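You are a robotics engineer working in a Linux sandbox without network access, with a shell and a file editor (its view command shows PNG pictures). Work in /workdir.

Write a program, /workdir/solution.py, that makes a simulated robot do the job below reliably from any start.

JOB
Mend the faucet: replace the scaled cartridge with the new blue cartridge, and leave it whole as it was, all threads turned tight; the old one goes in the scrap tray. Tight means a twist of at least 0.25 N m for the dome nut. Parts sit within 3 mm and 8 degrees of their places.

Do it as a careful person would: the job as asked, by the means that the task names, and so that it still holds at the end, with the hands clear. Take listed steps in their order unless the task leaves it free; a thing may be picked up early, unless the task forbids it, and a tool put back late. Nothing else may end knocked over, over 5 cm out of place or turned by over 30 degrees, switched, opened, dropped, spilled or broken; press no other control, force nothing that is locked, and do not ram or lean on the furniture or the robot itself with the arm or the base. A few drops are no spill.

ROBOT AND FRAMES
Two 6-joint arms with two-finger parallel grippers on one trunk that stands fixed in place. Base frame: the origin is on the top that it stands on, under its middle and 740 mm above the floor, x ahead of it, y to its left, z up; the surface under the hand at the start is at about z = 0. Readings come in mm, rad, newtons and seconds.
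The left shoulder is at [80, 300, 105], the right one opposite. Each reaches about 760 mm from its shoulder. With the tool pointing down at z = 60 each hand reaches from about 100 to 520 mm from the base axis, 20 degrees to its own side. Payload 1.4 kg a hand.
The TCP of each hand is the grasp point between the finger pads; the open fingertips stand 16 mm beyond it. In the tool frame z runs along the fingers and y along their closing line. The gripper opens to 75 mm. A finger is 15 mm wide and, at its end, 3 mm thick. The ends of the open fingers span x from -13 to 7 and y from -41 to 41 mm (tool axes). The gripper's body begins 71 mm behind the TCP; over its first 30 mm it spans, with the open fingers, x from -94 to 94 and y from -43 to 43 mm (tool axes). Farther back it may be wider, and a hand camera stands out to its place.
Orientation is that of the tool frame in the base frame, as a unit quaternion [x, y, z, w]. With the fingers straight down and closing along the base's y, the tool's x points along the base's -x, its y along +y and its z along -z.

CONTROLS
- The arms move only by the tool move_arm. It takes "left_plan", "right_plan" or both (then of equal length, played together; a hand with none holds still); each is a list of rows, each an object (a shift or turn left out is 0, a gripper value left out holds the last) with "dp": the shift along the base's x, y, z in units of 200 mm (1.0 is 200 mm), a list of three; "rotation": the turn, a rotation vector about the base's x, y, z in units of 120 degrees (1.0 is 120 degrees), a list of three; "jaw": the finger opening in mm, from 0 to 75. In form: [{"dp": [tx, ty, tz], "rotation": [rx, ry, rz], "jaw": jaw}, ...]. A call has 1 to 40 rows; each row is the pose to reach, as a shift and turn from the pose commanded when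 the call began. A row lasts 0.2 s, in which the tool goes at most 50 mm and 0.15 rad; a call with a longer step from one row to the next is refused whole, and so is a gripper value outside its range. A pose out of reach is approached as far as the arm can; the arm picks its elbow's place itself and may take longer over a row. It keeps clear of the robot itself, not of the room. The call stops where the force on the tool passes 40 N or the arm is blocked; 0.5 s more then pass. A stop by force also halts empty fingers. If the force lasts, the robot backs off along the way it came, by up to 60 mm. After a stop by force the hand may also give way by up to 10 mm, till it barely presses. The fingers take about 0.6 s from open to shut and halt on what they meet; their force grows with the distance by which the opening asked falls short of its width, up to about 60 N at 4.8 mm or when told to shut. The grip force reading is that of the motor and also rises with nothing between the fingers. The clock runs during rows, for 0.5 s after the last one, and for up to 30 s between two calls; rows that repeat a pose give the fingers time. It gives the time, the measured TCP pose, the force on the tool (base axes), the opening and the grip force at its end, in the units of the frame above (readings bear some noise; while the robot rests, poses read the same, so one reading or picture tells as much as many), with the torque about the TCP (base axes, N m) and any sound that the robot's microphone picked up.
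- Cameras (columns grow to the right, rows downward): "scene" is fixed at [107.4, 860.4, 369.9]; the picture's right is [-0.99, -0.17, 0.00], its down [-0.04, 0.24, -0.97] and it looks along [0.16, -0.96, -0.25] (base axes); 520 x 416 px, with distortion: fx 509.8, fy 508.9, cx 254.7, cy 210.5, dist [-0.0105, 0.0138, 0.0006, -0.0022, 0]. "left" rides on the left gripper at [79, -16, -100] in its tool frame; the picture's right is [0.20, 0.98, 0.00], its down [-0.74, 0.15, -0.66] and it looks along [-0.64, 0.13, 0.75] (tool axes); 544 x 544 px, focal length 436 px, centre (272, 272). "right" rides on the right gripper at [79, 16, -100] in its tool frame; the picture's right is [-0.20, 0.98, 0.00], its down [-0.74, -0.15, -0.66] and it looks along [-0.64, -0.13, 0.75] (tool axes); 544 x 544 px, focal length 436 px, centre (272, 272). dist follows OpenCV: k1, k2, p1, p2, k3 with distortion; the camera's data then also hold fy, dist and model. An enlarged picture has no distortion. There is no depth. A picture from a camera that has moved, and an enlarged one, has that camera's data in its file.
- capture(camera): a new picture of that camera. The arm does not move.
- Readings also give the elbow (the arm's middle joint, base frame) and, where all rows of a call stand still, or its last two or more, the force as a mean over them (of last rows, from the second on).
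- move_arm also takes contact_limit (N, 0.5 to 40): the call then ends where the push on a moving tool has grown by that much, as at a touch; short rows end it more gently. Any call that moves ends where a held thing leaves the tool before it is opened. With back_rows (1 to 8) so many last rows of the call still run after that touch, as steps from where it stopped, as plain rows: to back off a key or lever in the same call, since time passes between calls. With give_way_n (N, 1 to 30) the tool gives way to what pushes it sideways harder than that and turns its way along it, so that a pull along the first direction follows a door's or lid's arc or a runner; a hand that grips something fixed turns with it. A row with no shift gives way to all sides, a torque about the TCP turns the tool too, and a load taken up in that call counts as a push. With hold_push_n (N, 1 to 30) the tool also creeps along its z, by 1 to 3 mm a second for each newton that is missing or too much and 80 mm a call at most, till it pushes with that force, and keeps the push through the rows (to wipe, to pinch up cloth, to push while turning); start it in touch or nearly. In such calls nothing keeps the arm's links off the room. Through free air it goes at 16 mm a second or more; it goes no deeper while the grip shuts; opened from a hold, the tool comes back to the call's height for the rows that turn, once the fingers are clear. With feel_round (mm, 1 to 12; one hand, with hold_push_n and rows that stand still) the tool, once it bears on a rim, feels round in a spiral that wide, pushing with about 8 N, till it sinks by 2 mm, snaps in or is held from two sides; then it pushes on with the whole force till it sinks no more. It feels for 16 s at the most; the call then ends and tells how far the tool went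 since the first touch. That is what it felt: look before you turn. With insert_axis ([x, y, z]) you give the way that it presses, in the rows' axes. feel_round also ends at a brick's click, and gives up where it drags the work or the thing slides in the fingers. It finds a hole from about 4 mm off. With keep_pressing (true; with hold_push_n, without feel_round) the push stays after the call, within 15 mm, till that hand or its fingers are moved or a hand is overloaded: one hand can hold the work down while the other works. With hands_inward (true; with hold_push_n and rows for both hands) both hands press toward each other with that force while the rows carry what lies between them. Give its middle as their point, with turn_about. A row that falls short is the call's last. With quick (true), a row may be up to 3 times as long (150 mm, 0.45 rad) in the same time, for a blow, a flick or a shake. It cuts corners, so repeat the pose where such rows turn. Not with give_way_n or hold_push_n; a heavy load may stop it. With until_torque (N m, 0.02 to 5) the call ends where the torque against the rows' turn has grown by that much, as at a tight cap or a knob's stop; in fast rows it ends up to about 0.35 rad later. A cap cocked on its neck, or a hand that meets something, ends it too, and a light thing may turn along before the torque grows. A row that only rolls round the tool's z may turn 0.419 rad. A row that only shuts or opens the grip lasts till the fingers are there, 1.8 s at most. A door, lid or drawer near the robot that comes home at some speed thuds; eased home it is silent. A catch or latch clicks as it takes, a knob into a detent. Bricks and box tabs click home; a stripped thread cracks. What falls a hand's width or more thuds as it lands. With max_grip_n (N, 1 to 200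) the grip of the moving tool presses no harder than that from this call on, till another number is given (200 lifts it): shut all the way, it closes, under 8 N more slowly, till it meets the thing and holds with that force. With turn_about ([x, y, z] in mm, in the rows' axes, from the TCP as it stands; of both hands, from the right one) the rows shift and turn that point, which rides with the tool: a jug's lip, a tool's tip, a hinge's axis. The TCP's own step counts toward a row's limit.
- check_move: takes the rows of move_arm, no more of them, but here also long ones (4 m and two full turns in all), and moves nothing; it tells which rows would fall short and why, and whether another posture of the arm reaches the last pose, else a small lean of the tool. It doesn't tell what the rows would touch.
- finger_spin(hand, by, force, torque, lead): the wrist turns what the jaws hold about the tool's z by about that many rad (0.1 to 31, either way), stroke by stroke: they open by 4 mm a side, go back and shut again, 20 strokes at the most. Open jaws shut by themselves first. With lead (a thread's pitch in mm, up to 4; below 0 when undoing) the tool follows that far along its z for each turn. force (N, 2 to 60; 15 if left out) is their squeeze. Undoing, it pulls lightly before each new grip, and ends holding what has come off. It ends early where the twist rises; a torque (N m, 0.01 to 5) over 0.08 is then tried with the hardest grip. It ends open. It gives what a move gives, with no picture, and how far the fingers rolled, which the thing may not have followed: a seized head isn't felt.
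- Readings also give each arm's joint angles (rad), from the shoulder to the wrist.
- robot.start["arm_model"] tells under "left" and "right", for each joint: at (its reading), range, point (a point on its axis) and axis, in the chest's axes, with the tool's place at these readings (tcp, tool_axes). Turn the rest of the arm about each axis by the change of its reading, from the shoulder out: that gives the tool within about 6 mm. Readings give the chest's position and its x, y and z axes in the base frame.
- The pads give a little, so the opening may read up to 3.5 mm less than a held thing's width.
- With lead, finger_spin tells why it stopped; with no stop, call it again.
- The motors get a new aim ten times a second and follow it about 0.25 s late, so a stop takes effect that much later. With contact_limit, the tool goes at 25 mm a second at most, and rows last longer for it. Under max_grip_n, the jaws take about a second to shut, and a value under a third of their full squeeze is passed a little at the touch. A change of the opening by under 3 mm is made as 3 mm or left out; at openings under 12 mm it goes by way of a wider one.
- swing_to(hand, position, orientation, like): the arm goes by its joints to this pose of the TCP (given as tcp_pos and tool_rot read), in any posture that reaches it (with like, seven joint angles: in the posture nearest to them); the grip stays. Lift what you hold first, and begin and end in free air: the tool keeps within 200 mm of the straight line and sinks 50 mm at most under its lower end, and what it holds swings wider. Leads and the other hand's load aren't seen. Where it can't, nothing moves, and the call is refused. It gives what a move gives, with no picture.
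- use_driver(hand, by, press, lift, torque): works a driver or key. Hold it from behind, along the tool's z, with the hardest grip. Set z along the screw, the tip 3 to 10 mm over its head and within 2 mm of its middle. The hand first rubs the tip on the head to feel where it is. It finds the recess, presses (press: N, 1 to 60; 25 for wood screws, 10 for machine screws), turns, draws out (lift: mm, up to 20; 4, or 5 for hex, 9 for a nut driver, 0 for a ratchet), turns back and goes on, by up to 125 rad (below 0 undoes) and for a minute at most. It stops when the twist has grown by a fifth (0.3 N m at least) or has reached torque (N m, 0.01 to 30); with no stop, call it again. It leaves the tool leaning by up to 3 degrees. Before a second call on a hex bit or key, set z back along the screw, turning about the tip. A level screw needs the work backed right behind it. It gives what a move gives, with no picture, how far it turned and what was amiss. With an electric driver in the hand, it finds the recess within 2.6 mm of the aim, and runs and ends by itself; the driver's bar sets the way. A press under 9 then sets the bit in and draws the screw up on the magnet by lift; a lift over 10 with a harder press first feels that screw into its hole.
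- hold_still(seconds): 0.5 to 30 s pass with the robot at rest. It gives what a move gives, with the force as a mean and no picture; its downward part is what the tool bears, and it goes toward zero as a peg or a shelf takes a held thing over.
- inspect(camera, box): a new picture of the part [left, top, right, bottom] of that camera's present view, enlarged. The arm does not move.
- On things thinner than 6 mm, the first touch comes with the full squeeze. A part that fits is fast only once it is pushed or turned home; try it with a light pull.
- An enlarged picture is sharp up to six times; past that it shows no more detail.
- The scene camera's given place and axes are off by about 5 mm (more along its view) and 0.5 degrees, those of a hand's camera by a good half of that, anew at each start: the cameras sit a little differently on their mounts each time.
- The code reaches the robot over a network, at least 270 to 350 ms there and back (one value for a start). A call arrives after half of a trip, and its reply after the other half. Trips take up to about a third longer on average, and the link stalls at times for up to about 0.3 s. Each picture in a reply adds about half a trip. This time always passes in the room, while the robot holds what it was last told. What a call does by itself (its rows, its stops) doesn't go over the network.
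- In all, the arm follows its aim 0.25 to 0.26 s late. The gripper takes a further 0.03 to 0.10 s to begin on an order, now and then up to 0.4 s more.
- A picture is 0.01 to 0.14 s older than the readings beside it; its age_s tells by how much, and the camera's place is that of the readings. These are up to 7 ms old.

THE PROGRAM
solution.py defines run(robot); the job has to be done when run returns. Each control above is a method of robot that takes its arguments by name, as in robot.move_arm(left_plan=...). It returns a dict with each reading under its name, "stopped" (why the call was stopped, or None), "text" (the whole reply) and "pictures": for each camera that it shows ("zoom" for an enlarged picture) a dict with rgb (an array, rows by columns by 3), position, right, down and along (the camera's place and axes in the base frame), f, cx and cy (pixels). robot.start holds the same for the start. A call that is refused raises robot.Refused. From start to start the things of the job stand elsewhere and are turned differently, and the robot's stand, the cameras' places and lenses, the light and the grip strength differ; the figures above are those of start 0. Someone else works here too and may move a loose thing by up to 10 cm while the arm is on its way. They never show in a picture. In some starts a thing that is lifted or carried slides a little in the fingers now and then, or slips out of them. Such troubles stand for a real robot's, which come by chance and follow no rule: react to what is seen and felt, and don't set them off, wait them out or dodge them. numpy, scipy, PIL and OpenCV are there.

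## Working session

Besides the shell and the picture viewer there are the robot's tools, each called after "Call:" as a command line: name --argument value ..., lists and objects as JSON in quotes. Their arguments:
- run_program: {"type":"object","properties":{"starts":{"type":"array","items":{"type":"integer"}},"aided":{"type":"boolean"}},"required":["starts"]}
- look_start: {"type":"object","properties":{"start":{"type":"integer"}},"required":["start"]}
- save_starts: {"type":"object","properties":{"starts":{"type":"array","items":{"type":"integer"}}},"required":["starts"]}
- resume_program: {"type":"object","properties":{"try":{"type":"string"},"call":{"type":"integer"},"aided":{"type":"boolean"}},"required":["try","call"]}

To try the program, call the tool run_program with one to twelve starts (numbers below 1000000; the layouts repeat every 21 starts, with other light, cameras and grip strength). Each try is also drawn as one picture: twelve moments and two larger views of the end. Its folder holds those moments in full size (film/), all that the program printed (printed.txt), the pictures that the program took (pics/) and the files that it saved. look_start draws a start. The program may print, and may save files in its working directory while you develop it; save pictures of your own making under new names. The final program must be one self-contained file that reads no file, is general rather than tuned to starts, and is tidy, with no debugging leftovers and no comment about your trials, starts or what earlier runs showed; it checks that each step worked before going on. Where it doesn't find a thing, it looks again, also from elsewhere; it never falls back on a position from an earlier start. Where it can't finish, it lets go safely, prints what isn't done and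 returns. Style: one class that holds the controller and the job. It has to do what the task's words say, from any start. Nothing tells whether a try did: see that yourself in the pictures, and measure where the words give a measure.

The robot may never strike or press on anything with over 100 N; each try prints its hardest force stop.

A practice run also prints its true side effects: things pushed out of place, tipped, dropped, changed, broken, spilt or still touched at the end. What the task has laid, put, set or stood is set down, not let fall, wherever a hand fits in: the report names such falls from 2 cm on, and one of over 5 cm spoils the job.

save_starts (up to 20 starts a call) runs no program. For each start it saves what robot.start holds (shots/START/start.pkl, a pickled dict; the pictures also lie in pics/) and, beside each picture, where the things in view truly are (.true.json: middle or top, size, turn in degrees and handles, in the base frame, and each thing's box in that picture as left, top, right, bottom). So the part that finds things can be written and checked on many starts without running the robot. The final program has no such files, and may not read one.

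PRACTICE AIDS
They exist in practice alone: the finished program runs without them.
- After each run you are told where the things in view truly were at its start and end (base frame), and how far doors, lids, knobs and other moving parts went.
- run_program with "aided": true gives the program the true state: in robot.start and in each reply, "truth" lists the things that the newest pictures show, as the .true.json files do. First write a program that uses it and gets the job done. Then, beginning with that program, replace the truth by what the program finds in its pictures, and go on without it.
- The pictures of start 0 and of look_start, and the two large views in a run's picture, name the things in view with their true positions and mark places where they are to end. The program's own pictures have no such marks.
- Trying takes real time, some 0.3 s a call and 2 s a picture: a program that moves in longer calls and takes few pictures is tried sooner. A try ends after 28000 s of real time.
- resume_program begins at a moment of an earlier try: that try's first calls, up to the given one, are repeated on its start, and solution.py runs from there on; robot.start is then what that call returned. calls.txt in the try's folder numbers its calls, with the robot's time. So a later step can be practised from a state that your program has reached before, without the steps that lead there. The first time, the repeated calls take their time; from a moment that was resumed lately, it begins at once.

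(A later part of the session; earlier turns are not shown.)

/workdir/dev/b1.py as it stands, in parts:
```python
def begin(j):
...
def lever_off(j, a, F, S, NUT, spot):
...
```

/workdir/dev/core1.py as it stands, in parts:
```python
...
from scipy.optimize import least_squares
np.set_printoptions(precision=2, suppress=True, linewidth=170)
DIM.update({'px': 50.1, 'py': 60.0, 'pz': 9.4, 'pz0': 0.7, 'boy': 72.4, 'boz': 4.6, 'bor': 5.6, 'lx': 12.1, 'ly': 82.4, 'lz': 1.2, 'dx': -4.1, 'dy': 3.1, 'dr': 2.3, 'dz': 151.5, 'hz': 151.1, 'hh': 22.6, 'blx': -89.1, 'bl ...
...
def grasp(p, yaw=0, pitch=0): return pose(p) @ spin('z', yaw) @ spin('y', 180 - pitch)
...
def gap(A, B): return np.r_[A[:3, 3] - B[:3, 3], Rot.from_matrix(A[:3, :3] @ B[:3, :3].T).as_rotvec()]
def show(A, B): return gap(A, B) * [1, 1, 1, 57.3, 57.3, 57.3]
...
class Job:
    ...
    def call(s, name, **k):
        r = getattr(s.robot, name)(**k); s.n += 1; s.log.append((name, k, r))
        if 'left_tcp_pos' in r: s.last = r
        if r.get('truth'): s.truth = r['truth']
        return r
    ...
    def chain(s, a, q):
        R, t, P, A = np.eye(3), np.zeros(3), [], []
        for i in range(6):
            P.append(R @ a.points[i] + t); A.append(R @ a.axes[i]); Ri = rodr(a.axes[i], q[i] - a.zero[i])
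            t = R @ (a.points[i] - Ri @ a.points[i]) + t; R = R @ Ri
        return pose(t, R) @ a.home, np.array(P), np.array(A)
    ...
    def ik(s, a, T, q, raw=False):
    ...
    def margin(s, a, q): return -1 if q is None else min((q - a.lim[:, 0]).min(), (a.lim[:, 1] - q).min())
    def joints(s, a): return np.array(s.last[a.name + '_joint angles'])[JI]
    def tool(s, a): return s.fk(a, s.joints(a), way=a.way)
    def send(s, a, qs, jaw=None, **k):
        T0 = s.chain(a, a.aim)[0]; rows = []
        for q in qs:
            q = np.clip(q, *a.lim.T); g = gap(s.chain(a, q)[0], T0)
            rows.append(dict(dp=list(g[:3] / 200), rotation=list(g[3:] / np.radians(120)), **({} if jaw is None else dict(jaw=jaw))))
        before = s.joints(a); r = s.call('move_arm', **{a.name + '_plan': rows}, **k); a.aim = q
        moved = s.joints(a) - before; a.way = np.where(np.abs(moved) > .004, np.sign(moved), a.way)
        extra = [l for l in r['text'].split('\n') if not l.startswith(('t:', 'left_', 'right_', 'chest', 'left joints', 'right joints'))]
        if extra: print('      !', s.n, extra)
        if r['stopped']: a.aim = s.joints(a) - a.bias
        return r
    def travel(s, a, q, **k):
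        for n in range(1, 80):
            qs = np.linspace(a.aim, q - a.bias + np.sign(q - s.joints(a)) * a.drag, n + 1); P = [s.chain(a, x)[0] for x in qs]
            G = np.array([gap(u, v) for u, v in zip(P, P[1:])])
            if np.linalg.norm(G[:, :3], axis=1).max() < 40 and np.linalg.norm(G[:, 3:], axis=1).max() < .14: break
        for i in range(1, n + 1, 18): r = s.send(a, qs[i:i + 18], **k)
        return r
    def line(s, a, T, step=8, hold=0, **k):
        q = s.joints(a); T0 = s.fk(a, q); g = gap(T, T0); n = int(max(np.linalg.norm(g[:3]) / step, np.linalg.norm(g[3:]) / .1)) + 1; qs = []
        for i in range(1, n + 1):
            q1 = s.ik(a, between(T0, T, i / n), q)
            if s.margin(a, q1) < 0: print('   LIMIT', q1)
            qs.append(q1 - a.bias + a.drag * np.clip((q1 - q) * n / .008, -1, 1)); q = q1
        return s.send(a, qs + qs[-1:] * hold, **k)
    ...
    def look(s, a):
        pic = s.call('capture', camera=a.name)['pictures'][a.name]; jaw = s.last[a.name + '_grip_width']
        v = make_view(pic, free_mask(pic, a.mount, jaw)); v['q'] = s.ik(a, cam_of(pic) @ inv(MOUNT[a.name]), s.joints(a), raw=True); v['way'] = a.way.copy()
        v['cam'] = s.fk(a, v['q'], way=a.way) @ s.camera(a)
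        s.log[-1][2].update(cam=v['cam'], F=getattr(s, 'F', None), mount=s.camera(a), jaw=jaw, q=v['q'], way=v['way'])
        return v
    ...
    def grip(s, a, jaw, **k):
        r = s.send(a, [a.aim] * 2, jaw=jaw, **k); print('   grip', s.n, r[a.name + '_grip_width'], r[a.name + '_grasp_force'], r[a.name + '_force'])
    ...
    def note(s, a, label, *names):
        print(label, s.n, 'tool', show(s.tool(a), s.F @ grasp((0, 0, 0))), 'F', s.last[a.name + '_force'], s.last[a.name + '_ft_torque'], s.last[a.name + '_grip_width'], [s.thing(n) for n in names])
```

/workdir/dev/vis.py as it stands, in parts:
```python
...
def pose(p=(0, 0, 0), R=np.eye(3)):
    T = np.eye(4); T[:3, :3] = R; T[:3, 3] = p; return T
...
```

Call:
run_program --starts '[0]' --aided true

```text
start 0: the program ran to its end; ended at 67 s after 41 calls; force stops 0; side effects: none; picture: runs/010_start0/film.png
truly, at the start (base frame, mm): blue cartridge middle [234.0, 294.0, 33.0], turned -89.0 degrees; dome nut middle [315.0, 100.0, 108.0], turned -90.0 degrees; lever handle middle [282.0, 100.0, 138.0], turned -90.0 degrees; scrap tray middle [338.0, -122.0, 15.0], turned -71.0 degrees; leaflet middle [594.0, 56.0, 133.0], turned -101.0 degrees; pen pot middle [710.0, -450.0, 49.0], turned -90.0 degrees; tool box middle [700.0, 590.0, 62.0], turned -90.0 degrees
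truly, at the end (base frame, mm): blue cartridge middle [234.0, 294.0, 33.0], turned -89.0 degrees; dome nut middle [315.0, 100.0, 108.0], turned -90.0 degrees; lever handle middle [282.0, 100.0, 138.0], turned -90.0 degrees; scrap tray middle [338.0, -122.0, 15.0], turned -71.0 degrees; leaflet middle [594.0, 56.0, 133.0], turned -101.0 degrees; pen pot middle [710.0, -450.0, 49.0], turned -90.0 degrees
 -> [ 1.9  4.1 -2.   3.2  3.6 -1.3] [-0.3 -0.7  0.5]
line [-1.7 -0.8  0.5 -0.  -0.  -0.7]
   creep 23 e [-7.1  1.5 -1.   0.6  1.4  4.6] slack [ -0.1  14.6 -19.   14.6  16.4  19.6] -> [ -0.1  -3.5   8.  -10.4  -4.6  -7.4] [-0.9  0.7  1.1]
   creep 24 e [ -0.1  -3.5   8.  -10.4  -4.6  -7.4] slack [ -6.4  11.1 -10.    3.6  11.7  12.3] -> [-0.1 -1.5  2.  -4.4 -2.6 -4.4] [-0.7  0.1  0.6]
   creep 25 e [-0.1 -1.5  2.  -4.4 -2.6 -4.4] slack [ -6.4 -13.2  18.2 -17.  -16.1 -17.9] -> [ -0.1  -1.5 -13.    7.6   4.4   2.6] [-0.9 -0.9 -3. ]
   creep 26 e [ -0.1  -1.5 -13.    7.6   4.4   2.6] slack [ -6.4 -14.6   5.3  -9.4 -11.8 -15.3] -> [-0.1 -1.5 -5.  -3.4  1.4 -0.4] [-1.8  0.5 -1.6]
line [-0.9 -0.4 -4.   0.4  0.6  0.4]
   creep 28 e [-0.5 -5.2 -8.6  0.2 -0.3 -6.6] slack [ -7.5 -18.1   9.3 -13.9 -15.3 -21.6] -> [-0.5 -5.2 -1.6  7.2  3.7  6.4] [ 0.7 -2.1 -2.3]
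   creep 29 e [-0.5 -5.2 -1.6  7.2  3.7  6.4] slack [ -7.5 -23.2 -17.8  -6.9 -11.3 -15.2] -> [-0.5  3.8  2.4 -0.8 -0.3  2.4] [-0.6 -0.3  1.1]
   creep 30 e [-0.5  3.8  2.4 -0.8 -0.3  2.4] slack [ -7.5 -19.4 -15.4  11.8  13.2  15.9] -> [ 1.5  3.8 -2.6  0.2  1.7 -2.6] [-0.7 -0.1  0.1]
   creep 31 e [ 1.5  3.8 -2.6  0.2  1.7 -2.6] slack [-5.5 15.5 13.6 12.8 15.2 13.4] -> [-3.5  1.8 -1.6 -0.8 -1.3  0.4] [-0.5  0.2 -0.2]
line [-0.2  0.7  0.9 -0.2 -0.1  0.5]
   creep 33 e [-0.1  5.1 -0.8 -1.6  0.2 -4. ] slack [  6.9  17.3  12.  -15.6 -14.8 -19. ] -> [-0.1 -1.9 -2.8  4.4  3.2  7. ] [ 0.7 -0.2 -0.5]
   creep 34 e [-0.1 -1.9 -2.8  4.4  3.2  7. ] slack [  6.9  15.5  10.  -11.2 -11.8 -11.9] -> [-2.1 -1.9  0.2 -4.6 -1.8  2. ] [-0.5  1.   0. ]
   creep 35 e [-2.1 -1.9  0.2 -4.6 -1.8  2. ] slack [  4.9 -13.6 -16.    8.   11.7  15.5] -> [ 4.9 -1.9  0.2 -2.6  2.2  0. ] [0.1 0.9 0.1]
   creep 36 e [ 4.9 -1.9  0.2 -2.6  2.2  0. ] slack [ -1.4 -15.5 -16.  -15.2 -11.3  15.5] -> [-2.1 -1.9  2.2  2.4 -1.8 -2. ] [ 0.9 -0.6  0.8]
line [ 0.2 -0.5 -0.4 -0.1  0.1 -1.4]
   creep 38 e [ 3.4  1.3 -4.8 10.9  6.8 23.7] slack [ -3.6  14.3 -22.8  24.9  21.8  38.7] -> [ -2.6   1.3  -1.8  -6.1  -3.2 -16.3] [-1.2  1.1  0.1]
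   creep 39 e [ -2.6   1.3  -1.8  -6.1  -3.2 -16.3] slack [  3.7  15.6 -24.5  18.9  18.6  22.4] -> [ 1.4 -2.7  5.2 -1.1 -1.2 -0.3] [ 0.4 -0.6  0.8]
   creep 40 e [ 1.4 -2.7  5.2 -1.1 -1.2 -0.3] slack [ -4.9  12.9 -19.3 -13.7 -14.7 -13.8] -> [-3.6 -0.7  0.2  1.9  1.8  2.7] [-0.2 -1.1  0.5]
   creep 41 e [-3.6 -0.7  0.2  1.9  1.8  2.7] slack [  2.7 -12.4  16.4 -10.7 -11.7 -10.8] -> [ 1.4 -0.7 -1.8 -5.1 -0.2  0.7] [-1.3  0.7 -0.1]
```

```bash
cd /workdir; cat > dev/e7.py <<'E'
def home_in(j, a, T, rounds=3, up=15, least=.012, n=3):
    q = j.ik(a, T, j.joints(a)); d = q - j.ik(a, pose((0, 0, up)) @ T, q); s = np.where(d < 0, -1, 1); d = s * np.maximum(np.abs(d), least); corr = np.zeros(6); out = []
    for i in range(rounds):
        aim = q - a.bias + s * a.drag + corr
        j.send(a, [aim - d - 2 * s * a.drag] * 2 + [aim - d * (1 - k / n) for k in range(n + 1)])
        e = q - j.joints(a); corr += e; out.append(f'{(e * 1000).round().astype(int)} {np.linalg.norm(show(j.tool(a), T)[:3]):.1f}')
    print(up, least, n, ' | '.join(out))
def run(robot):
    j = Job(robot)
    try:
        a, F, S, NUT = begin(j)
        rng = np.random.default_rng(1)
        for k in range(12):
            T = F @ grasp(np.r_[rng.uniform(-20, 20, 2), rng.uniform(190, 220)], rng.uniform(-20, 20), 20)
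            j.line(a, T); home_in(j, a, T, 4, *[(15, .012, 3), (15, .02, 2), (10, .008, 1), (20, .02, 6)][k // 3])
    finally:
        pickle.dump(j.log, open('log.pkl', 'wb'))
E
cat dev/vis.py dev/core1.py dev/b1.py dev/e7.py | sed 's/precision=2/precision=1/' > solution.py
```

```text
(no output)
```

Call:
run_program --starts '[0]' --aided true

```text
start 0: the program ran to its end; ended at 148 s after 71 calls; force stops 0; side effects: none; picture: runs/011_start0/film.png
truly, at the start (base frame, mm): blue cartridge middle [234.0, 294.0, 33.0], turned -89.0 degrees; dome nut middle [315.0, 100.0, 108.0], turned -90.0 degrees; lever handle middle [282.0, 100.0, 138.0], turned -90.0 degrees; scrap tray middle [338.0, -122.0, 15.0], turned -71.0 degrees; leaflet middle [594.0, 56.0, 133.0], turned -101.0 degrees; pen pot middle [710.0, -450.0, 49.0], turned -90.0 degrees; tool box middle [700.0, 590.0, 62.0], turned -90.0 degrees
truly, at the end (base frame, mm): blue cartridge middle [234.0, 294.0, 33.0], turned -89.0 degrees; dome nut middle [315.0, 100.0, 108.0], turned -90.0 degrees; lever handle middle [282.0, 100.0, 138.0], turned -90.0 degrees; scrap tray middle [338.0, -122.0, 15.0], turned -71.0 degrees; leaflet middle [594.0, 56.0, 133.0], turned -101.0 degrees; pen pot middle [710.0, -450.0, 49.0], turned -90.0 degrees
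   sight 3 348 0.78 [  3.2  13.1 -11.4   3.5   3.1   0.9]
   sight 6 252 0.71 [-2.5 -4.1  2.8  0.1 -0.2 -0.6]
   sight 9 268 0.8 [-0.2  0.4 -1.  -0.   0.3  0. ]
   sight 11 238 0.84 [ 1.  -0.3 -0.   0.  -0.1 -0.1]
[ 0.1 -4.3  5.4 73.4 -7.9 14.1 16.2  2.  -2.8 12.  -3.4 -0.   0.3 -0.   0.  -0.5  0.1 -0.1 -2.1 -1.5 -0.6  0.3 -0.5 -2.4]
15 0.012 3 [  1 -12  -2  -5   3  -3] 4.1 | [1 4 1 2 5 2] 0.7 | [ 1  4  1  2 -2  5] 1.5 | [-2 -7 -1 -4 -1 -5] 2.4
15 0.012 3 [ -2 -15   5 -10  -2  -5] 3.1 | [ 1 -1  2  1  3  4] 0.9 | [ 1  2 -4  3  0  2] 1.2 | [ 1  6 -4  1  3 -1] 0.9
15 0.012 3 [ -1 -14  -2  -4   4   0] 4.9 | [ 1  2  0 -3 -3 -7] 0.7 | [ 2  2 10 -6  2  2] 2.4 | [ -1  -3 -14   6   1   5] 3.9
15 0.02 2 [ 3 -8 -5 -6  7  0] 4.4 | [-1  2 -3  7 -1 -2] 1.4 | [ 3  1  2 -2  2  7] 0.5 | [-2 -3  2 -2 -1 -4] 1.0
15 0.02 2 [  1 -15   4  -8   2   2] 3.3 | [-1 10 -7 -1  0 -4] 2.3 | [-1 -6  2  5  0  3] 2.0 | [ 3 -4  0 -2  2 -2] 1.1
15 0.02 2 [  4 -17  -2  -4   8   5] 5.6 | [-1  2  2  2 -2  1] 0.9 | [-3 -1 -7 -2 -6 -7] 2.7 | [ 4 -1 12 -4  4  8] 2.1
10 0.008 1 [  1 -12  -1  -8   2  -1] 4.8 | [-1  4 -2  0 -3  0] 0.7 | [-1  4 -9  4  1 -1] 2.1 | [ 2  5  1 -3  2 -1] 1.3
10 0.008 1 [ 3 -9 -4 -6  0 -2] 4.2 | [ 1 -2 -2  1  2  4] 1.3 | [-4  3  1  5 -3  2] 1.7 | [-1  3  1 -6  2 -5] 1.7
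10 0.008 1 [-2 -5 -7 -6  2 -4] 3.8 | [-1 -3 -2  0  3  1] 1.2 | [-1  0 -3  3 -2  1] 0.9 | [ 3  2 -2  0  3  4] 0.7
20 0.02 6 [  0 -11   3  -5   2   0] 2.8 | [  1   8 -14   7   0   2] 1.9 | [ 6 -9 10 -5  6  0] 1.3 | [ 0  1 -4  0 -1 -2] 0.9
20 0.02 6 [  4 -10  -2   0   7  -2] 3.3 | [ 0 -3  5 -7  0  5] 1.1 | [-1  2 -4  3  0 -2] 0.9 | [-1  4 -4  2  2  0] 0.4
20 0.02 6 [  0 -15   1  -2   1   3] 4.2 | [  7   8 -12   3   5  -2] 2.2 | [-9 -4 13 -6 -6 -4] 2.8 | [ 5 -1 -5  1  5  3] 1.2
```

```bash
cd /workdir; cat >> dev/b1.py <<'E'
def path(j, a, Ts, hold=0, **k):
    q = j.joints(a); qs = []
    for T in Ts:
        q1 = j.ik(a, T, q)
        if j.margin(a, q1) < 0: print('   LIMIT', q1)
        qs.append(q1); q = q1
    d = np.diff([j.joints(a)] + qs, axis=0); d[0] = d[min(1, len(d) - 1)]
    qs = list(np.array(qs) - a.bias + a.drag * np.clip(d / .002, -1, 1))
    return j.send(a, qs + qs[-1:] * hold, **k)
def arc(F, z0, z1, y0, y1, step=7):
    n = int(abs(y1 - y0) / step) + 1
    return [F @ grasp((0, 0, z0 + (z1 - z0) * i / n), y0 + (y1 - y0) * i / n) for i in range(n + 1)]
E
cat > dev/e6.py <<'E'
def run(robot):
    j = Job(robot)
    try:
        a, F, S, NUT = begin(j); az = np.degrees(np.arctan2(F[1, 3] - 300 * a.side, F[0, 3] - 60))
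        lever_off(j, a, F, S, NUT, F @ pose((60, 190, 0)))
        T = F @ grasp((-5, 0, 190), 0, 15); j.travel(a, j.ik(a, T, j.joints(a)))
        T = F @ grasp((0, 0, 150), az, 0); j.line(a, T, jaw=66)
        T = F @ grasp((0, 0, 116), az, 0); j.line(a, T); j.note(a, 'at nut', 'dome nut')
        y = az; z = 116
        for k in range(9):
            path(j, a, arc(F, z, z, y, az - 92)); j.note(a, 'back', 'dome nut'); j.grip(a, 0)
            path(j, a, arc(F, z, z + 1.5, az - 92, az + 92)); j.note(a, 'spun', 'dome nut'); y = az + 92
            z0 = j.tool(a)[2, 3]; j.line(a, F @ grasp((0, 0, z0 + 8), y)); j.note(a, 'pull', 'dome nut')
            if j.tool(a)[2, 3] > z0 + 4: break
            j.line(a, F @ grasp((0, 0, z0), y)); j.grip(a, 66); z += .7
        j.look(a)
    finally:
        pickle.dump(j.log, open('log.pkl', 'wb'))
E
cat dev/vis.py dev/core1.py dev/b1.py dev/e6.py | sed 's/precision=2/precision=1/' > solution.py
```

```text
(no output)
```

Call:
run_program --starts '[0]' --aided true

```text
start 0: the program crashed; ended at 62 s after 29 calls; force stops 0; side effects: none; picture: runs/012_start0/film.png
truly, at the start (base frame, mm): blue cartridge middle [234.0, 294.0, 33.0], turned -89.0 degrees; dome nut middle [315.0, 100.0, 108.0], turned -90.0 degrees; lever handle middle [282.0, 100.0, 138.0], turned -90.0 degrees; scrap tray middle [338.0, -122.0, 15.0], turned -71.0 degrees; leaflet middle [594.0, 56.0, 133.0], turned -101.0 degrees; pen pot middle [710.0, -450.0, 49.0], turned -90.0 degrees; tool box middle [700.0, 590.0, 62.0], turned -90.0 degrees
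truly, at the end (base frame, mm): blue cartridge middle [234.0, 294.0, 33.0], turned -89.0 degrees; dome nut middle [315.0, 100.0, 108.0], turned -90.0 degrees; lever handle middle [342.0, 290.0, 14.0], turned -91.0 degrees; scaled cartridge middle [314.0, 100.0, 111.0], turned -90.0 degrees; scrap tray middle [338.0, -122.0, 15.0], turned -71.0 degrees; leaflet middle [594.0, 56.0, 133.0], turned -101.0 degrees; pen pot middle [710.0, -450.0, 49.0], turned -90.0 degrees
truly, parts that move: tool box lid turns from 0 (shut) to 105 (open) degrees: -0 at the start, -0 to -0 on the way, -0 at the end
.5 -3.8  2.8  0.1 -0.2 -0.7]
   sight 9 253 0.76 [-0.3  0.6 -0.8 -0.1  0.3  0.1]
   sight 11 235 0.83 [ 1.  -0.3  0.   0.  -0.1 -0. ]
[-1.5 -4.8  9.  70.7 -7.7 13.2 15.9  1.5 -2.2 10.9 -3.2  0.2  0.2 -0.1  0.  -0.5  0.3 -0.1 -2.1 -1.6 -0.8  0.4 -0.6 -2.6]
   settle 14 [-4.   0.2  3.5 -3.8 -2.7 -2.9] [ 0.6  0.6 -0.9 -0.1  0.1  0. ]
   settle 15 [ 1.   7.2  2.5 -0.8  0.3  4.1] [-0.2 -0.3 -2.7  0.3  0.4  0.2]
   settle 16 [ 1.  -3.8 10.5 -1.8  0.3 -2.9] [-1.6  1.3 -1.8  0.3  0.2 -0.2]
   grip 17 43.8 60.2 [-0.9, 1.5, -0.1]
held 17 tool [-15.   -0.3 147.3  -0.2 -19.9  -0.2] F [-0.9, 1.5, -0.1] [-0.36, 0.0, 0.0] 43.8 [([282.0, 100.0, 138.0], -90.0, 0)]
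      ! 18 ['heard: pop']
pull 42 20 tool [-18.9   3.2 188.9  -0.2 -19.8  -0.2] F [-2.4, 2.0, -4.5] [-0.02, 0.01, 0.01] 43.8 [([278.0, 103.0, 180.0], -90.0, 0)]
over 22 tool [ 36.4 189.3  32.5  -0.1 -17.9  -0.3] F [0.7, 1.0, -1.1] [0.0, -0.01, 0.03] 43.8 [([333.0, 289.0, 23.0], -90.0, 2)]
down 23 tool [ 45.  189.2  23.1  -0.2 -19.7  -0.2] F [-0.6, -0.6, 2.8] [0.07, -0.08, -0.01] 43.8 [([342.0, 289.0, 14.0], -90.0, 0)]
   grip 24 61.8 0.0 [-0.1, 0.3, 0.5]
open 24 tool [ 48.5 188.8  22.   -0.3 -20.8  -0.2] F [-0.1, 0.3, 0.5] [0.0, 0.05, -0.02] 61.8 [([342.0, 290.0, 14.0], -91.0, 0)]
up 26 tool [ 50.  189.  104.5  -0.3 -21.1  -0.1] F [-0.7, -0.1, -2.0] [-0.01, 0.01, 0.02] 61.8 [([342.0, 290.0, 14.0], -91.0, 0)]
Traceback (most recent call last):
  File "solution.py", line 308, in run
    T = F @ grasp((0, 0, 150), az, 0); j.line(a, T, jaw=66)
                                       ~~~~~~^^^^^^^^^^^^^^
  File "solution.py", line 232, in line
    return s.send(a, qs + qs[-1:] * hold, **k)
           ~~~~~~^^^^^^^^^^^^^^^^^^^^^^^^^^^^^
  File "solution.py", line 213, in send
    before = s.joints(a); r = s.call('move_arm', **{a.name + '_plan': rows}, **k); a.aim = q
                              ~~~~~~^^^^^^^^^^^^^^^^^^^^^^^^^^^^^^^^^^^^^^^^^^^^^
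  File "solution.py", line 179, in call
    r = getattr(s.robot, name)(**k); s.n += 1; s.log.append((name, k, r))
Refused: row 1 steps farther than a row can; nothing moved
```

```bash
cd /workdir; sed -n '/^at nut/,$p' runs/012_start0/printed.txt | head -30
```

```text
(no output)
```

```bash
cd /workdir; python3 - <<'E'
s=open('dev/core1.py').read()
i=s.index('    def send('); k=s.index('    def travel(')
s=s[:i]+'''    def send(s, a, qs, jaw=None, **k):
        fine = []; q0 = a.aim
        for q in qs:
            q = np.clip(q, *a.lim.T)
            for n in range(1, 99):
                P = [s.chain(a, x)[0] for x in np.linspace(q0, q, n + 1)]; G = np.array([gap(u, v) for u, v in zip(P, P[1:])])
                if np.linalg.norm(G[:, :3], axis=1).max() < 42 and np.linalg.norm(G[:, 3:], axis=1).max() < .145: break
            fine += list(np.linspace(q0, q, n + 1)[1:]); q0 = q
        before = s.joints(a)
        for i in range(0, len(fine), 40):
            T0 = s.chain(a, a.aim)[0]; rows = []
            for q in fine[i:i + 40]:
                g = gap(s.chain(a, q)[0], T0)
                rows.append(dict(dp=list(g[:3] / 200), rotation=list(g[3:] / np.radians(120)), **({} if jaw is None else dict(jaw=jaw))))
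            r = s.call('move_arm', **{a.name + '_plan': rows}, **k); a.aim = q; r['aim'] = q; r['arm'] = a.name
            extra = [l for l in r['text'].split('\\n') if not l.startswith(('t:', 'left_', 'right_', 'chest', 'left joints', 'right joints'))]
            if extra: print('      !', s.n, extra)
            if r['stopped']: a.aim = s.joints(a); break
        moved = s.joints(a) - before; a.way = np.where(np.abs(moved) > .004, np.sign(moved), a.way); r['moved'] = moved
        return r
'''+s[k:]
open('dev/core1.py','w').write(s)
E
cat dev/vis.py dev/core1.py dev/b1.py dev/e6.py | sed 's/precision=2/precision=1/' > solution.py
```

```text
(no output)
```

Call:
run_program --starts '[0]' --aided true

```text
start 0: the program ran to its end; ended at 174 s after 65 calls; force stops 0; side effects: mx knurled nut is still touched; picture: runs/013_start0/film.png
truly, at the start (base frame, mm): blue cartridge middle [234.0, 294.0, 33.0], turned -89.0 degrees; dome nut middle [315.0, 100.0, 108.0], turned -90.0 degrees; lever handle middle [282.0, 100.0, 138.0], turned -90.0 degrees; scrap tray middle [338.0, -122.0, 15.0], turned -71.0 degrees; leaflet middle [594.0, 56.0, 133.0], turned -101.0 degrees; pen pot middle [710.0, -450.0, 49.0], turned -90.0 degrees; tool box middle [700.0, 590.0, 62.0], turned -90.0 degrees
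truly, at the end (base frame, mm): blue cartridge middle [234.0, 294.0, 33.0], turned -89.0 degrees; dome nut middle [315.0, 100.0, 113.0], turned -83.0 degrees; lever handle middle [342.0, 290.0, 14.0], turned -90.0 degrees; scaled cartridge middle [314.0, 100.0, 111.0], turned -90.0 degrees; scrap tray middle [338.0, -122.0, 15.0], turned -71.0 degrees; leaflet middle [594.0, 56.0, 133.0], turned -101.0 degrees; pen pot middle [710.0, -450.0, 49.0], turned -90.0 degrees
truly, parts that move: tool box lid turns from 0 (shut) to 105 (open) degrees: -0 at the start, -0 to -0 on the way, -0 at the end
9  -0.  115.5   0.9   0.6  52.4] F [-5.0, 0.0, -10.6] [-0.51, -0.81, -0.06] 47.9 [([315.0, 100.0, 109.0], 95.0, 0)]
   grip 36 65.9 0.2 [3.2, -1.6, 0.3]
back 37 tool [  -0.2   -0.4  116.3   -0.2    0.1 -128.3] F [1.6, -1.8, -0.3] [-0.01, 0.0, 0.02] 65.9 [([315.0, 100.0, 109.0], 97.0, 0)]
   grip 38 47.8 59.8 [3.4, -2.6, 2.3]
spun 39 tool [ -2.9  -0.6 116.   -0.1   1.   50.5] F [-2.6, 3.4, -0.2] [-1.09, -1.03, -0.09] 47.8 [([315.0, 100.0, 110.0], -84.0, 0)]
pull 40 tool [ -4.4   0.3 116.8   0.5   1.2  52.2] F [-4.8, 3.4, -6.6] [-1.08, -0.93, -0.09] 47.8 [([315.0, 100.0, 110.0], -82.0, 0)]
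   grip 42 65.8 0.1 [2.1, -2.0, 0.7]
back 43 tool [  -0.8   -0.3  116.8   -0.    -0.  -128.4] F [2.2, -1.8, 1.2] [0.02, -0.03, -0.01] 65.8 [([315.0, 100.0, 110.0], -82.0, 0)]
   grip 44 47.9 59.8 [3.0, -1.4, 2.3]
spun 45 tool [ -3.4  -1.1 116.4  -0.3   1.2  50.9] F [-2.5, 2.3, -0.9] [-1.01, -0.79, -0.08] 47.8 [([315.0, 100.0, 111.0], 97.0, 0)]
pull 46 tool [ -5.   -1.  116.3   0.3   1.4  52.1] F [-4.4, 2.3, -9.5] [-0.98, -0.72, -0.06] 47.8 [([315.0, 100.0, 111.0], 99.0, 0)]
   grip 48 65.8 0.1 [1.6, -0.5, -0.1]
back 49 tool [   0.8   -0.6  117.4    0.1    0.2 -128.3] F [2.4, -1.3, 0.8] [0.0, -0.01, 0.05] 65.8 [([315.0, 100.0, 111.0], 99.0, 0)]
   grip 50 48.1 59.8 [1.5, -0.2, 0.0]
spun 51 tool [ -3.9  -1.2 116.9  -0.1   1.4  50.7] F [-2.5, 2.2, 0.3] [-1.04, -0.86, -0.08] 47.8 [([315.0, 100.0, 111.0], -83.0, 0)]
pull 52 tool [ -5.   -0.6 117.5   0.5   1.6  52.1] F [-4.1, 2.7, -7.6] [-1.1, -0.79, -0.04] 47.8 [([315.0, 100.0, 111.0], -81.0, 0)]
   grip 54 65.8 0.0 [2.4, -1.3, 0.8]
back 55 tool [  -0.1   -0.1  117.7   -0.1    0.2 -128.4] F [1.7, -1.9, 1.2] [-0.01, 0.04, 0.01] 65.8 [([315.0, 100.0, 111.0], -80.0, 0)]
   grip 56 48.4 59.6 [0.9, -0.2, 0.0]
spun 57 tool [ -3.4  -1.1 117.6   0.    1.1  50.8] F [-1.0, 1.4, 0.7] [-1.02, -0.7, -0.09] 47.9 [([315.0, 100.0, 112.0], 98.0, 0)]
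pull 58 tool [ -4.6  -0.3 118.2   0.4   1.3  52. ] F [-4.7, 2.4, -9.0] [-1.07, -0.71, -0.06] 47.8 [([315.0, 100.0, 112.0], 99.0, 0)]
   grip 60 65.8 0.0 [2.0, -1.1, 1.4]
back 61 tool [  -0.2    0.9  119.     0.2    0.2 -128.3] F [1.3, -1.7, 0.2] [0.02, 0.01, 0.03] 65.8 [([315.0, 100.0, 112.0], 99.0, 0)]
   grip 62 48.1 59.8 [1.8, -1.3, 1.6]
spun 63 tool [ -3.7  -1.3 119.4   0.2   1.2  51.4] F [1.9, -1.0, 0.4] [-0.04, 0.02, -0.06] 47.8 [([315.0, 100.0, 113.0], -82.0, 0)]
pull 64 tool [ -2.8   0.3 126.4   0.8   0.7  53.7] F [-0.5, 1.1, -1.1] [0.0, 0.05, -0.04] 49.0 [([315.0, 100.0, 113.0], -83.0, 0)]
```

```bash
cd /workdir; python3 - <<'E'
import cv2,glob,numpy as np
a=cv2.imread(sorted(glob.glob('runs/013_start0/pics/*_left.png'))[-1])
fs=sorted(glob.glob('runs/013_start0/film/*')); print(fs)
b=cv2.imread([f for f in fs if f.endswith('.png')][11]); print(b.shape)
b=cv2.resize(b[150:320,120:290],(544,544),interpolation=cv2.INTER_CUBIC)
cv2.imwrite('/tmp/a.png',np.hstack([a,b]))
E
```

```text
['runs/013_start0/film/00_0s.png', 'runs/013_start0/film/01_11s.png', 'runs/013_start0/film/02_24s.png', 'runs/013_start0/film/03_42s.png', 'runs/013_start0/film/04_54s.png', 'runs/013_start0/film/05_66s.png', 'runs/013_start0/film/06_89s.png', 'runs/013_start0/film/07_107s.png', 'runs/013_start0/film/08_126s.png', 'runs/013_start0/film/09_145s.png', 'runs/013_start0/film/10_164s.png', 'runs/013_start0/film/11_174s.png']
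(400, 640, 3)
```

View /tmp/a.png

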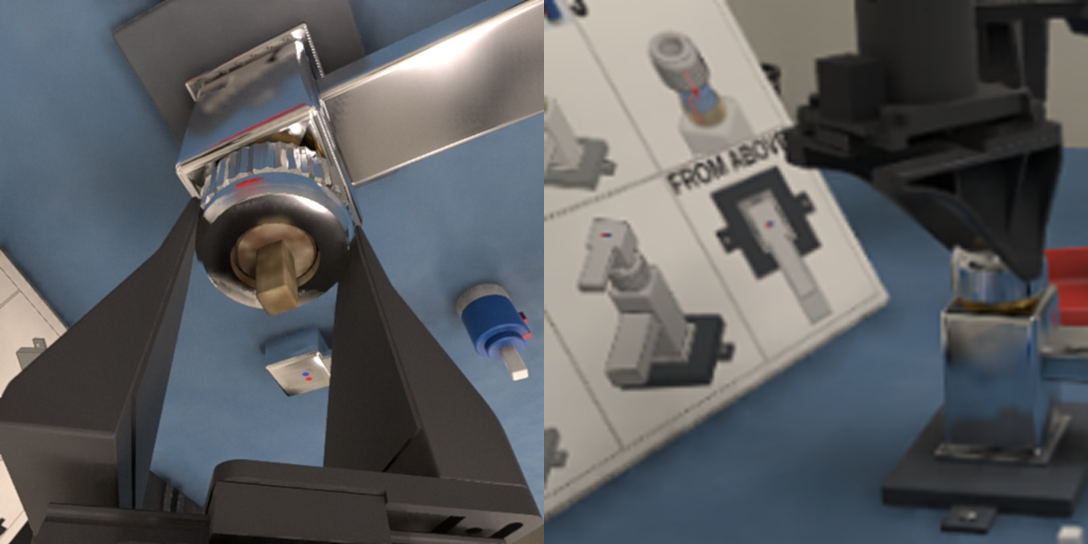

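```bash
cd /workdir; python3 - <<'E'
import pickle,numpy as np
L=pickle.load(open('runs/013_start0/log.pkl','rb'))
for n,(name,k,r) in enumerate(L):
    if n>58 and 'left_tcp_pos' in r: print(n+1,name,r['t'],r['left_tcp_pos'],r['left_grip_width'],r['left_grasp_force'],r['left_force'],r['left_ft_torque'],[t for t in r['truth'] if t['name']=='dome nut'])
print(L[-1][2]['truth'])
E
```

```text
60 move_arm 157.2 [318.5, 89.4, 120.9] 65.8 0.0 [2.0, -1.1, 1.4] [-0.02, 0.01, 0.0] [{'name': 'dome nut', 'centre': [315.0, 100.0, 112.0], 'size': [50.0, 50.0, 26.0], 'yaw': 99.0, 'tilt': 0, 'foot_top_z': [99.0, 125.0]}]
61 move_arm 163.7 [312.8, 85.2, 123.9] 65.8 0.2 [1.3, -1.7, 0.2] [0.02, 0.01, 0.03] [{'name': 'dome nut', 'centre': [315.0, 100.0, 112.0], 'size': [50.0, 50.0, 26.0], 'yaw': 99.0, 'tilt': 0, 'foot_top_z': [99.0, 125.0]}]
62 move_arm 165.2 [312.5, 86.1, 123.2] 48.1 59.8 [1.8, -1.3, 1.6] [0.13, 0.18, 0.07] [{'name': 'dome nut', 'centre': [315.0, 100.0, 112.0], 'size': [50.0, 50.0, 26.0], 'yaw': 99.0, 'tilt': 0, 'foot_top_z': [99.0, 125.0]}]
63 move_arm 171.8 [312.6, 88.8, 123.9] 47.8 57.6 [1.9, -1.0, 0.4] [-0.04, 0.02, -0.06] [{'name': 'dome nut', 'centre': [315.0, 100.0, 113.0], 'size': [50.0, 50.0, 26.0], 'yaw': -82.0, 'tilt': 0, 'foot_top_z': [100.0, 126.0]}]
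64 move_arm 173.0 [314.0, 90.3, 131.0] 49.0 0.1 [-0.5, 1.1, -1.1] [0.0, 0.05, -0.04] [{'name': 'dome nut', 'centre': [315.0, 100.0, 113.0], 'size': [50.0, 50.0, 26.0], 'yaw': -83.0, 'tilt': 0, 'foot_top_z': [100.0, 126.0]}]
[{'name': 'blue cartridge', 'centre': [234.0, 294.0, 33.0], 'size': [35.0, 38.0, 66.0], 'yaw': -89.0, 'tilt': 0, 'foot_top_z': [0.0, 66.0]}, {'name': 'dome nut', 'centre': [315.0, 100.0, 113.0], 'size': [50.0, 50.0, 26.0], 'yaw': -83.0, 'tilt': 0, 'foot_top_z': [100.0, 126.0]}, {'name': 'lever handle', 'centre': [342.0, 290.0, 14.0], 'size': [44.0, 110.0, 27.0], 'yaw': -90.0, 'tilt': 0, 'foot_top_z': [0.0, 27.0]}, {'name': 'scaled cartridge', 'centre': [314.0, 100.0, 111.0], 'size': [35.0, 38.0, 66.0], 'yaw': -90.0, 'tilt': 0, 'foot_top_z': [78.0, 144.0]}, {'name': 'scrap tray', 'centre': [338.0, -122.0, 15.0], 'size': [130.0, 100.0, 30.0], 'yaw': -71.0, 'tilt': 0, 'foot_top_z': [0.0, 30.0]}, {'name': 'leaflet', 'centre': [594.0, 56.0, 133.0], 'size': [420.0, 193.0, 265.0], 'yaw': -101.0, 'tilt': 0, 'foot_top_z': [0.0, 265.0]}, {'name': 'pen pot', 'centre': [710.0, -450.0, 49.0], 'size': [80.0, 80.0, 98.0], 'yaw': -90.0, 'tilt': 0, 'foot_top_z': [0.0, 98.0]}]
```

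```bash
cd /workdir; python3 - <<'E'
s=open('dev/e6.py').read()
s=s.replace("z = 116","z = 112").replace("(0, 0, 116)","(0, 0, 112)").replace("j.note(a, 'back', 'dome nut'); ","")
s=s.replace("        j.look(a)\n","""        j.look(a)
        for dz in (16, 24, 32):
            j.line(a, F @ grasp((0, 0, z0 + dz), y)); j.note(a, 'lift', 'dome nut')
        j.look(a)
""")
open('dev/e6.py','w').write(s)
E
cat dev/vis.py dev/core1.py dev/b1.py dev/e6.py | sed 's/precision=2/precision=1/' > solution.py
```

```text
(no output)
```

Call:
run_program --starts '[0,21]' --aided true

```text
start 0: the program ran to its end; ended at 86 s after 39 calls; force stops 0; side effects: mx cartridge worn is still touched; picture: runs/014_start0/film.png
truly, at the start (base frame, mm): blue cartridge middle [234.0, 294.0, 33.0], turned -89.0 degrees; dome nut middle [315.0, 100.0, 108.0], turned -90.0 degrees; lever handle middle [282.0, 100.0, 138.0], turned -90.0 degrees; scrap tray middle [338.0, -122.0, 15.0], turned -71.0 degrees; leaflet middle [594.0, 56.0, 133.0], turned -101.0 degrees; pen pot middle [710.0, -450.0, 49.0], turned -90.0 degrees; tool box middle [700.0, 590.0, 62.0], turned -90.0 degrees
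truly, at the end (base frame, mm): blue cartridge middle [234.0, 294.0, 33.0], turned -89.0 degrees; dome nut middle [315.0, 100.0, 108.0], turned -71.0 degrees; lever handle middle [341.0, 290.0, 14.0], turned -90.0 degrees; scaled cartridge middle [313.0, 100.0, 111.0], turned -90.0 degrees; scrap tray middle [338.0, -122.0, 15.0], turned -71.0 degrees; leaflet middle [594.0, 56.0, 133.0], turned -101.0 degrees; pen pot middle [710.0, -450.0, 49.0], turned -90.0 degrees
truly, parts that move: tool box lid turns from 0 (shut) to 105 (open) degrees: -0 at the start, -0 to -0 on the way, -0 at the end
   sight 3 348 0.78 [  3.2  13.1 -11.4   3.5   3.1   0.9]
   sight 6 240 0.68 [-2.3 -3.8  2.3  0.1 -0.2 -0.6]
   sight 9 263 0.79 [-0.2  0.5 -0.5 -0.1  0.3  0.1]
   sight 11 238 0.84 [ 1.  -0.3  0.2 -0.  -0.1 -0. ]
[-1.2 -7.3 10.5 71.9 -5.6 12.4 16.1  0.6 -2.4  9.6 -2.   0.1  0.1 -0.1  0.   0.1 -0.1  0.  -1.9 -1.4 -0.7  0.2 -0.6 -2.5]
   settle 14 [-3.9 -1.6  2.9 -0.4 -2.3 -3.4] [ 0.1  1.2 -0.4  0.   0.1  0. ]
   settle 15 [-0.9  7.4 -0.1 -0.4 -4.3  1.6] [ 0.  -0.7 -2.1  0.1  0.5  0.1]
   settle 16 [ 1.1 -4.6  9.9 -1.4  2.7 -1.4] [-1.4  1.5 -1.4  0.3  0.1 -0.1]
   grip 17 43.8 60.2 [-0.5, 1.1, -0.1]
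held 17 tool [-15.   -0.4 147.7  -0.3 -20.   -0. ] F [-0.5, 1.1, -0.1] [-0.31, 0.08, -0.03] 43.8 [([282.0, 100.0, 138.0], -90.0, 0)]
      ! 18 ['heard: pop']
pull 42 20 tool [-19.    3.  188.   -0.2 -19.9  -0.2] F [-2.2, 2.0, -4.4] [-0.02, 0.01, 0.01] 43.8 [([278.0, 103.0, 179.0], -90.0, 0)]
over 22 tool [ 35.6 190.   31.6  -0.1 -17.9   0.2] F [0.1, 1.2, -0.1] [0.05, 0.06, 0.04] 43.8 [([332.0, 290.0, 22.0], -90.0, 2)]
down 23 tool [ 44.  190.6  23.2  -0.  -19.7   0.3] F [-2.0, 0.2, 4.8] [0.13, -0.1, 0.02] 43.8 [([341.0, 290.0, 14.0], -90.0, 0)]
   grip 24 61.8 0.0 [0.0, 0.0, 0.4]
open 24 tool [ 46.8 190.6  20.1  -0.1 -20.5   0.3] F [0.0, 0.0, 0.4] [-0.02, 0.05, -0.02] 61.8 [([341.0, 290.0, 14.0], -90.0, 0)]
up 26 tool [ 49.7 189.5 104.2  -0.2 -21.1   0.1] F [-0.7, 0.1, -1.9] [0.0, 0.01, 0.03] 61.8 [([341.0, 290.0, 14.0], -90.0, 0)]
at nut 30 tool [ -1.4  -1.5 111.1   0.2   0.4 -38.5] F [0.3, -1.2, 1.1] [0.04, 0.01, 0.01] 65.8 [([315.0, 100.0, 108.0], -90.0, 0)]
   grip 32 51.5 60.1 [4.0, -4.8, 2.7]
      ! 33 ['stopped in row 17 (left hand): the held thing left the tool; the commanded pose is now the measured one']
spun 33 tool [ 22.5 -19.2 110.3  -2.8  -6.1 -27.2] F [0.0, -0.5, -0.2] [-0.03, -0.03, 0.01] 0.0 [([315.0, 100.0, 108.0], -71.0, 0)]
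pull 34 tool [ 24.   -9.1 114.5  -3.8  -3.8  53. ] F [5.4, -3.3, -2.4] [-0.01, -0.2, 0.03] 0.0 [([315.0, 100.0, 108.0], -71.0, 0)]
lift 36 tool [ 21.3  -9.5 122.9  -3.7  -3.3  54.1] F [4.4, -2.3, -2.6] [0.03, -0.07, -0.01] 0.0 [([315.0, 100.0, 108.0], -71.0, 0)]
lift 37 tool [ 18.8  -8.9 132.8  -3.6  -2.7  53.7] F [1.3, -1.8, -3.7] [0.0, -0.06, -0.01] 0.0 [([315.0, 100.0, 108.0], -71.0, 0)]
lift 38 tool [  6.5  -3.2 141.   -1.2  -0.6  53.7] F [1.4, -1.3, -2.2] [0.01, -0.03, -0.02] 0.0 [([315.0, 100.0, 108.0], -71.0, 0)]

start 21: the program ran to its end; ended at 214 s after 81 calls; force stops 0; side effects: mx knurled nut is still touched; picture: runs/014_start21/film.png
truly, at the start (base frame, mm): blue cartridge middle [234.0, 294.0, 33.0], turned -89.0 degrees; dome nut middle [315.0, 100.0, 108.0], turned -90.0 degrees; lever handle middle [282.0, 100.0, 138.0], turned -90.0 degrees; scrap tray middle [338.0, -122.0, 15.0], turned -71.0 degrees; leaflet middle [594.0, 56.0, 133.0], turned -101.0 degrees; pen pot middle [710.0, -450.0, 49.0], turned -90.0 degrees; tool box lid middle [699.0, 590.0, 167.0], turned to -0.0 degrees (shut 0.0, open 105.0); tool box middle [700.0, 590.0, 62.0], turned -90.0 degrees
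truly, at the end (base frame, mm): blue cartridge middle [234.0, 294.0, 33.0], turned -89.0 degrees; dome nut middle [313.0, 101.0, 143.0], turned 167.0 degrees; lever handle middle [339.0, 290.0, 14.0], turned -90.0 degrees; scaled cartridge middle [314.0, 100.0, 111.0], turned -90.0 degrees; scrap tray middle [338.0, -122.0, 15.0], turned -71.0 degrees; leaflet middle [594.0, 56.0, 133.0], turned -101.0 degrees; pen pot middle [710.0, -450.0, 49.0], turned -90.0 degrees
truly, parts that move: tool box lid turns from 0 (shut) to 105 (open) degrees: -0 at the start, -0 to -0 on the way, -0 at the end
43, -0.05] 47.6 [([315.0, 100.0, 110.0], -143.0, 0)]
   grip 42 66.4 0.0 [0.6, -1.1, -0.4]
   grip 44 48.0 60.1 [4.4, -2.4, 3.0]
spun 45 tool [ -1.   -1.8 113.4  -0.   -0.3  52.2] F [1.6, -2.1, 1.0] [0.17, -0.01, -0.04] 47.6 [([315.0, 100.0, 110.0], 38.0, 0)]
pull 46 tool [ -2.4  -1.2 113.5   0.3  -0.1  53.2] F [-3.0, -0.7, -10.2] [-0.14, -0.33, -0.08] 47.6 [([315.0, 100.0, 110.0], 39.0, 0)]
   grip 48 65.6 0.1 [0.6, -1.1, 1.2]
   grip 50 48.0 59.5 [3.5, -2.1, 1.8]
spun 51 tool [ -1.4  -1.7 112.8   0.1   0.2  52.6] F [2.1, -1.5, 0.2] [-0.14, 0.05, -0.07] 47.6 [([315.0, 100.0, 111.0], -141.0, 0)]
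pull 52 tool [ -1.9  -0.8 112.6   0.3   0.3  53.4] F [-1.0, -0.7, -9.9] [-0.19, -0.08, -0.1] 47.6 [([315.0, 100.0, 111.0], -140.0, 0)]
   grip 54 65.6 0.2 [0.5, -0.1, 0.1]
   grip 56 48.4 59.9 [2.0, -1.9, 2.3]
spun 57 tool [ -0.6  -0.1 113.8   0.3  -0.4  51.8] F [1.3, -0.9, 0.7] [-0.02, -0.13, -0.06] 47.6 [([315.0, 100.0, 112.0], 38.0, 0)]
pull 58 tool [ -1.    0.7 113.4   0.7  -0.2  53.3] F [-2.4, 0.2, -8.7] [-0.04, -0.24, -0.06] 47.6 [([315.0, 100.0, 112.0], 40.0, 0)]
   grip 60 65.6 0.0 [0.8, -1.0, 1.1]
   grip 62 48.4 59.5 [3.1, -2.1, 2.7]
spun 63 tool [ -1.6  -2.2 114.1   0.2  -0.2  52.4] F [1.7, -0.6, 0.6] [0.15, 0.01, -0.12] 47.6 [([315.0, 100.0, 113.0], -141.0, 0)]
pull 64 tool [ -2.3  -1.3 114.2   0.4  -0.   53.2] F [-1.2, -1.9, -8.7] [0.13, -0.02, -0.08] 47.6 [([315.0, 100.0, 113.0], -140.0, 0)]
   grip 66 65.6 0.1 [0.9, -1.1, 0.9]
   grip 68 48.4 60.4 [2.4, -0.4, 0.8]
spun 69 tool [-12.9 -14.  114.4  -1.7   2.9  47.5] F [-0.8, -6.1, -1.0] [0.08, 0.05, -0.41] 47.6 [([315.0, 100.0, 113.0], -22.0, 0)]
pull 70 tool [-13.2 -13.5 118.3  -0.7   3.4  51.7] F [-3.7, -5.8, -4.1] [-0.02, 0.02, -0.07] 47.2 [([315.0, 101.0, 117.0], -19.0, 1)]
   grip 72 66.4 0.0 [1.6, -1.4, 0.4]
   grip 74 48.8 59.8 [1.8, -2.0, 2.6]
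spun 75 tool [ -0.2  -0.4 116.3   0.1  -0.3  52. ] F [2.0, -0.9, 0.2] [0.03, 0.02, -0.03] 48.8 [([315.0, 100.0, 113.0], 165.0, 0)]
pull 76 tool [ -0.9  -1.2 120.4   0.4  -0.   53.7] F [-1.1, 0.7, -2.1] [0.01, -0.05, -0.05] 48.8 [([315.0, 100.0, 117.0], 167.0, 0)]
lift 78 tool [ -1.4  -0.1 128.    0.6   0.1  53.7] F [-0.7, -0.5, -2.5] [0.01, -0.05, 0.01] 48.8 [([314.0, 100.0, 125.0], 167.0, 0)]
lift 79 tool [ -0.7   0.  138.5   0.4  -0.   53.7] F [-1.0, 1.2, -3.4] [-0.01, -0.01, 0.02] 48.8 [([315.0, 100.0, 136.0], 167.0, 0)]
lift 80 tool [ -1.7   0.7 145.1   0.6   0.1  53.7] F [-1.6, 1.2, -2.2] [-0.01, -0.05, 0.06] 48.8 [([314.0, 100.0, 143.0], 167.0, 0)]
```

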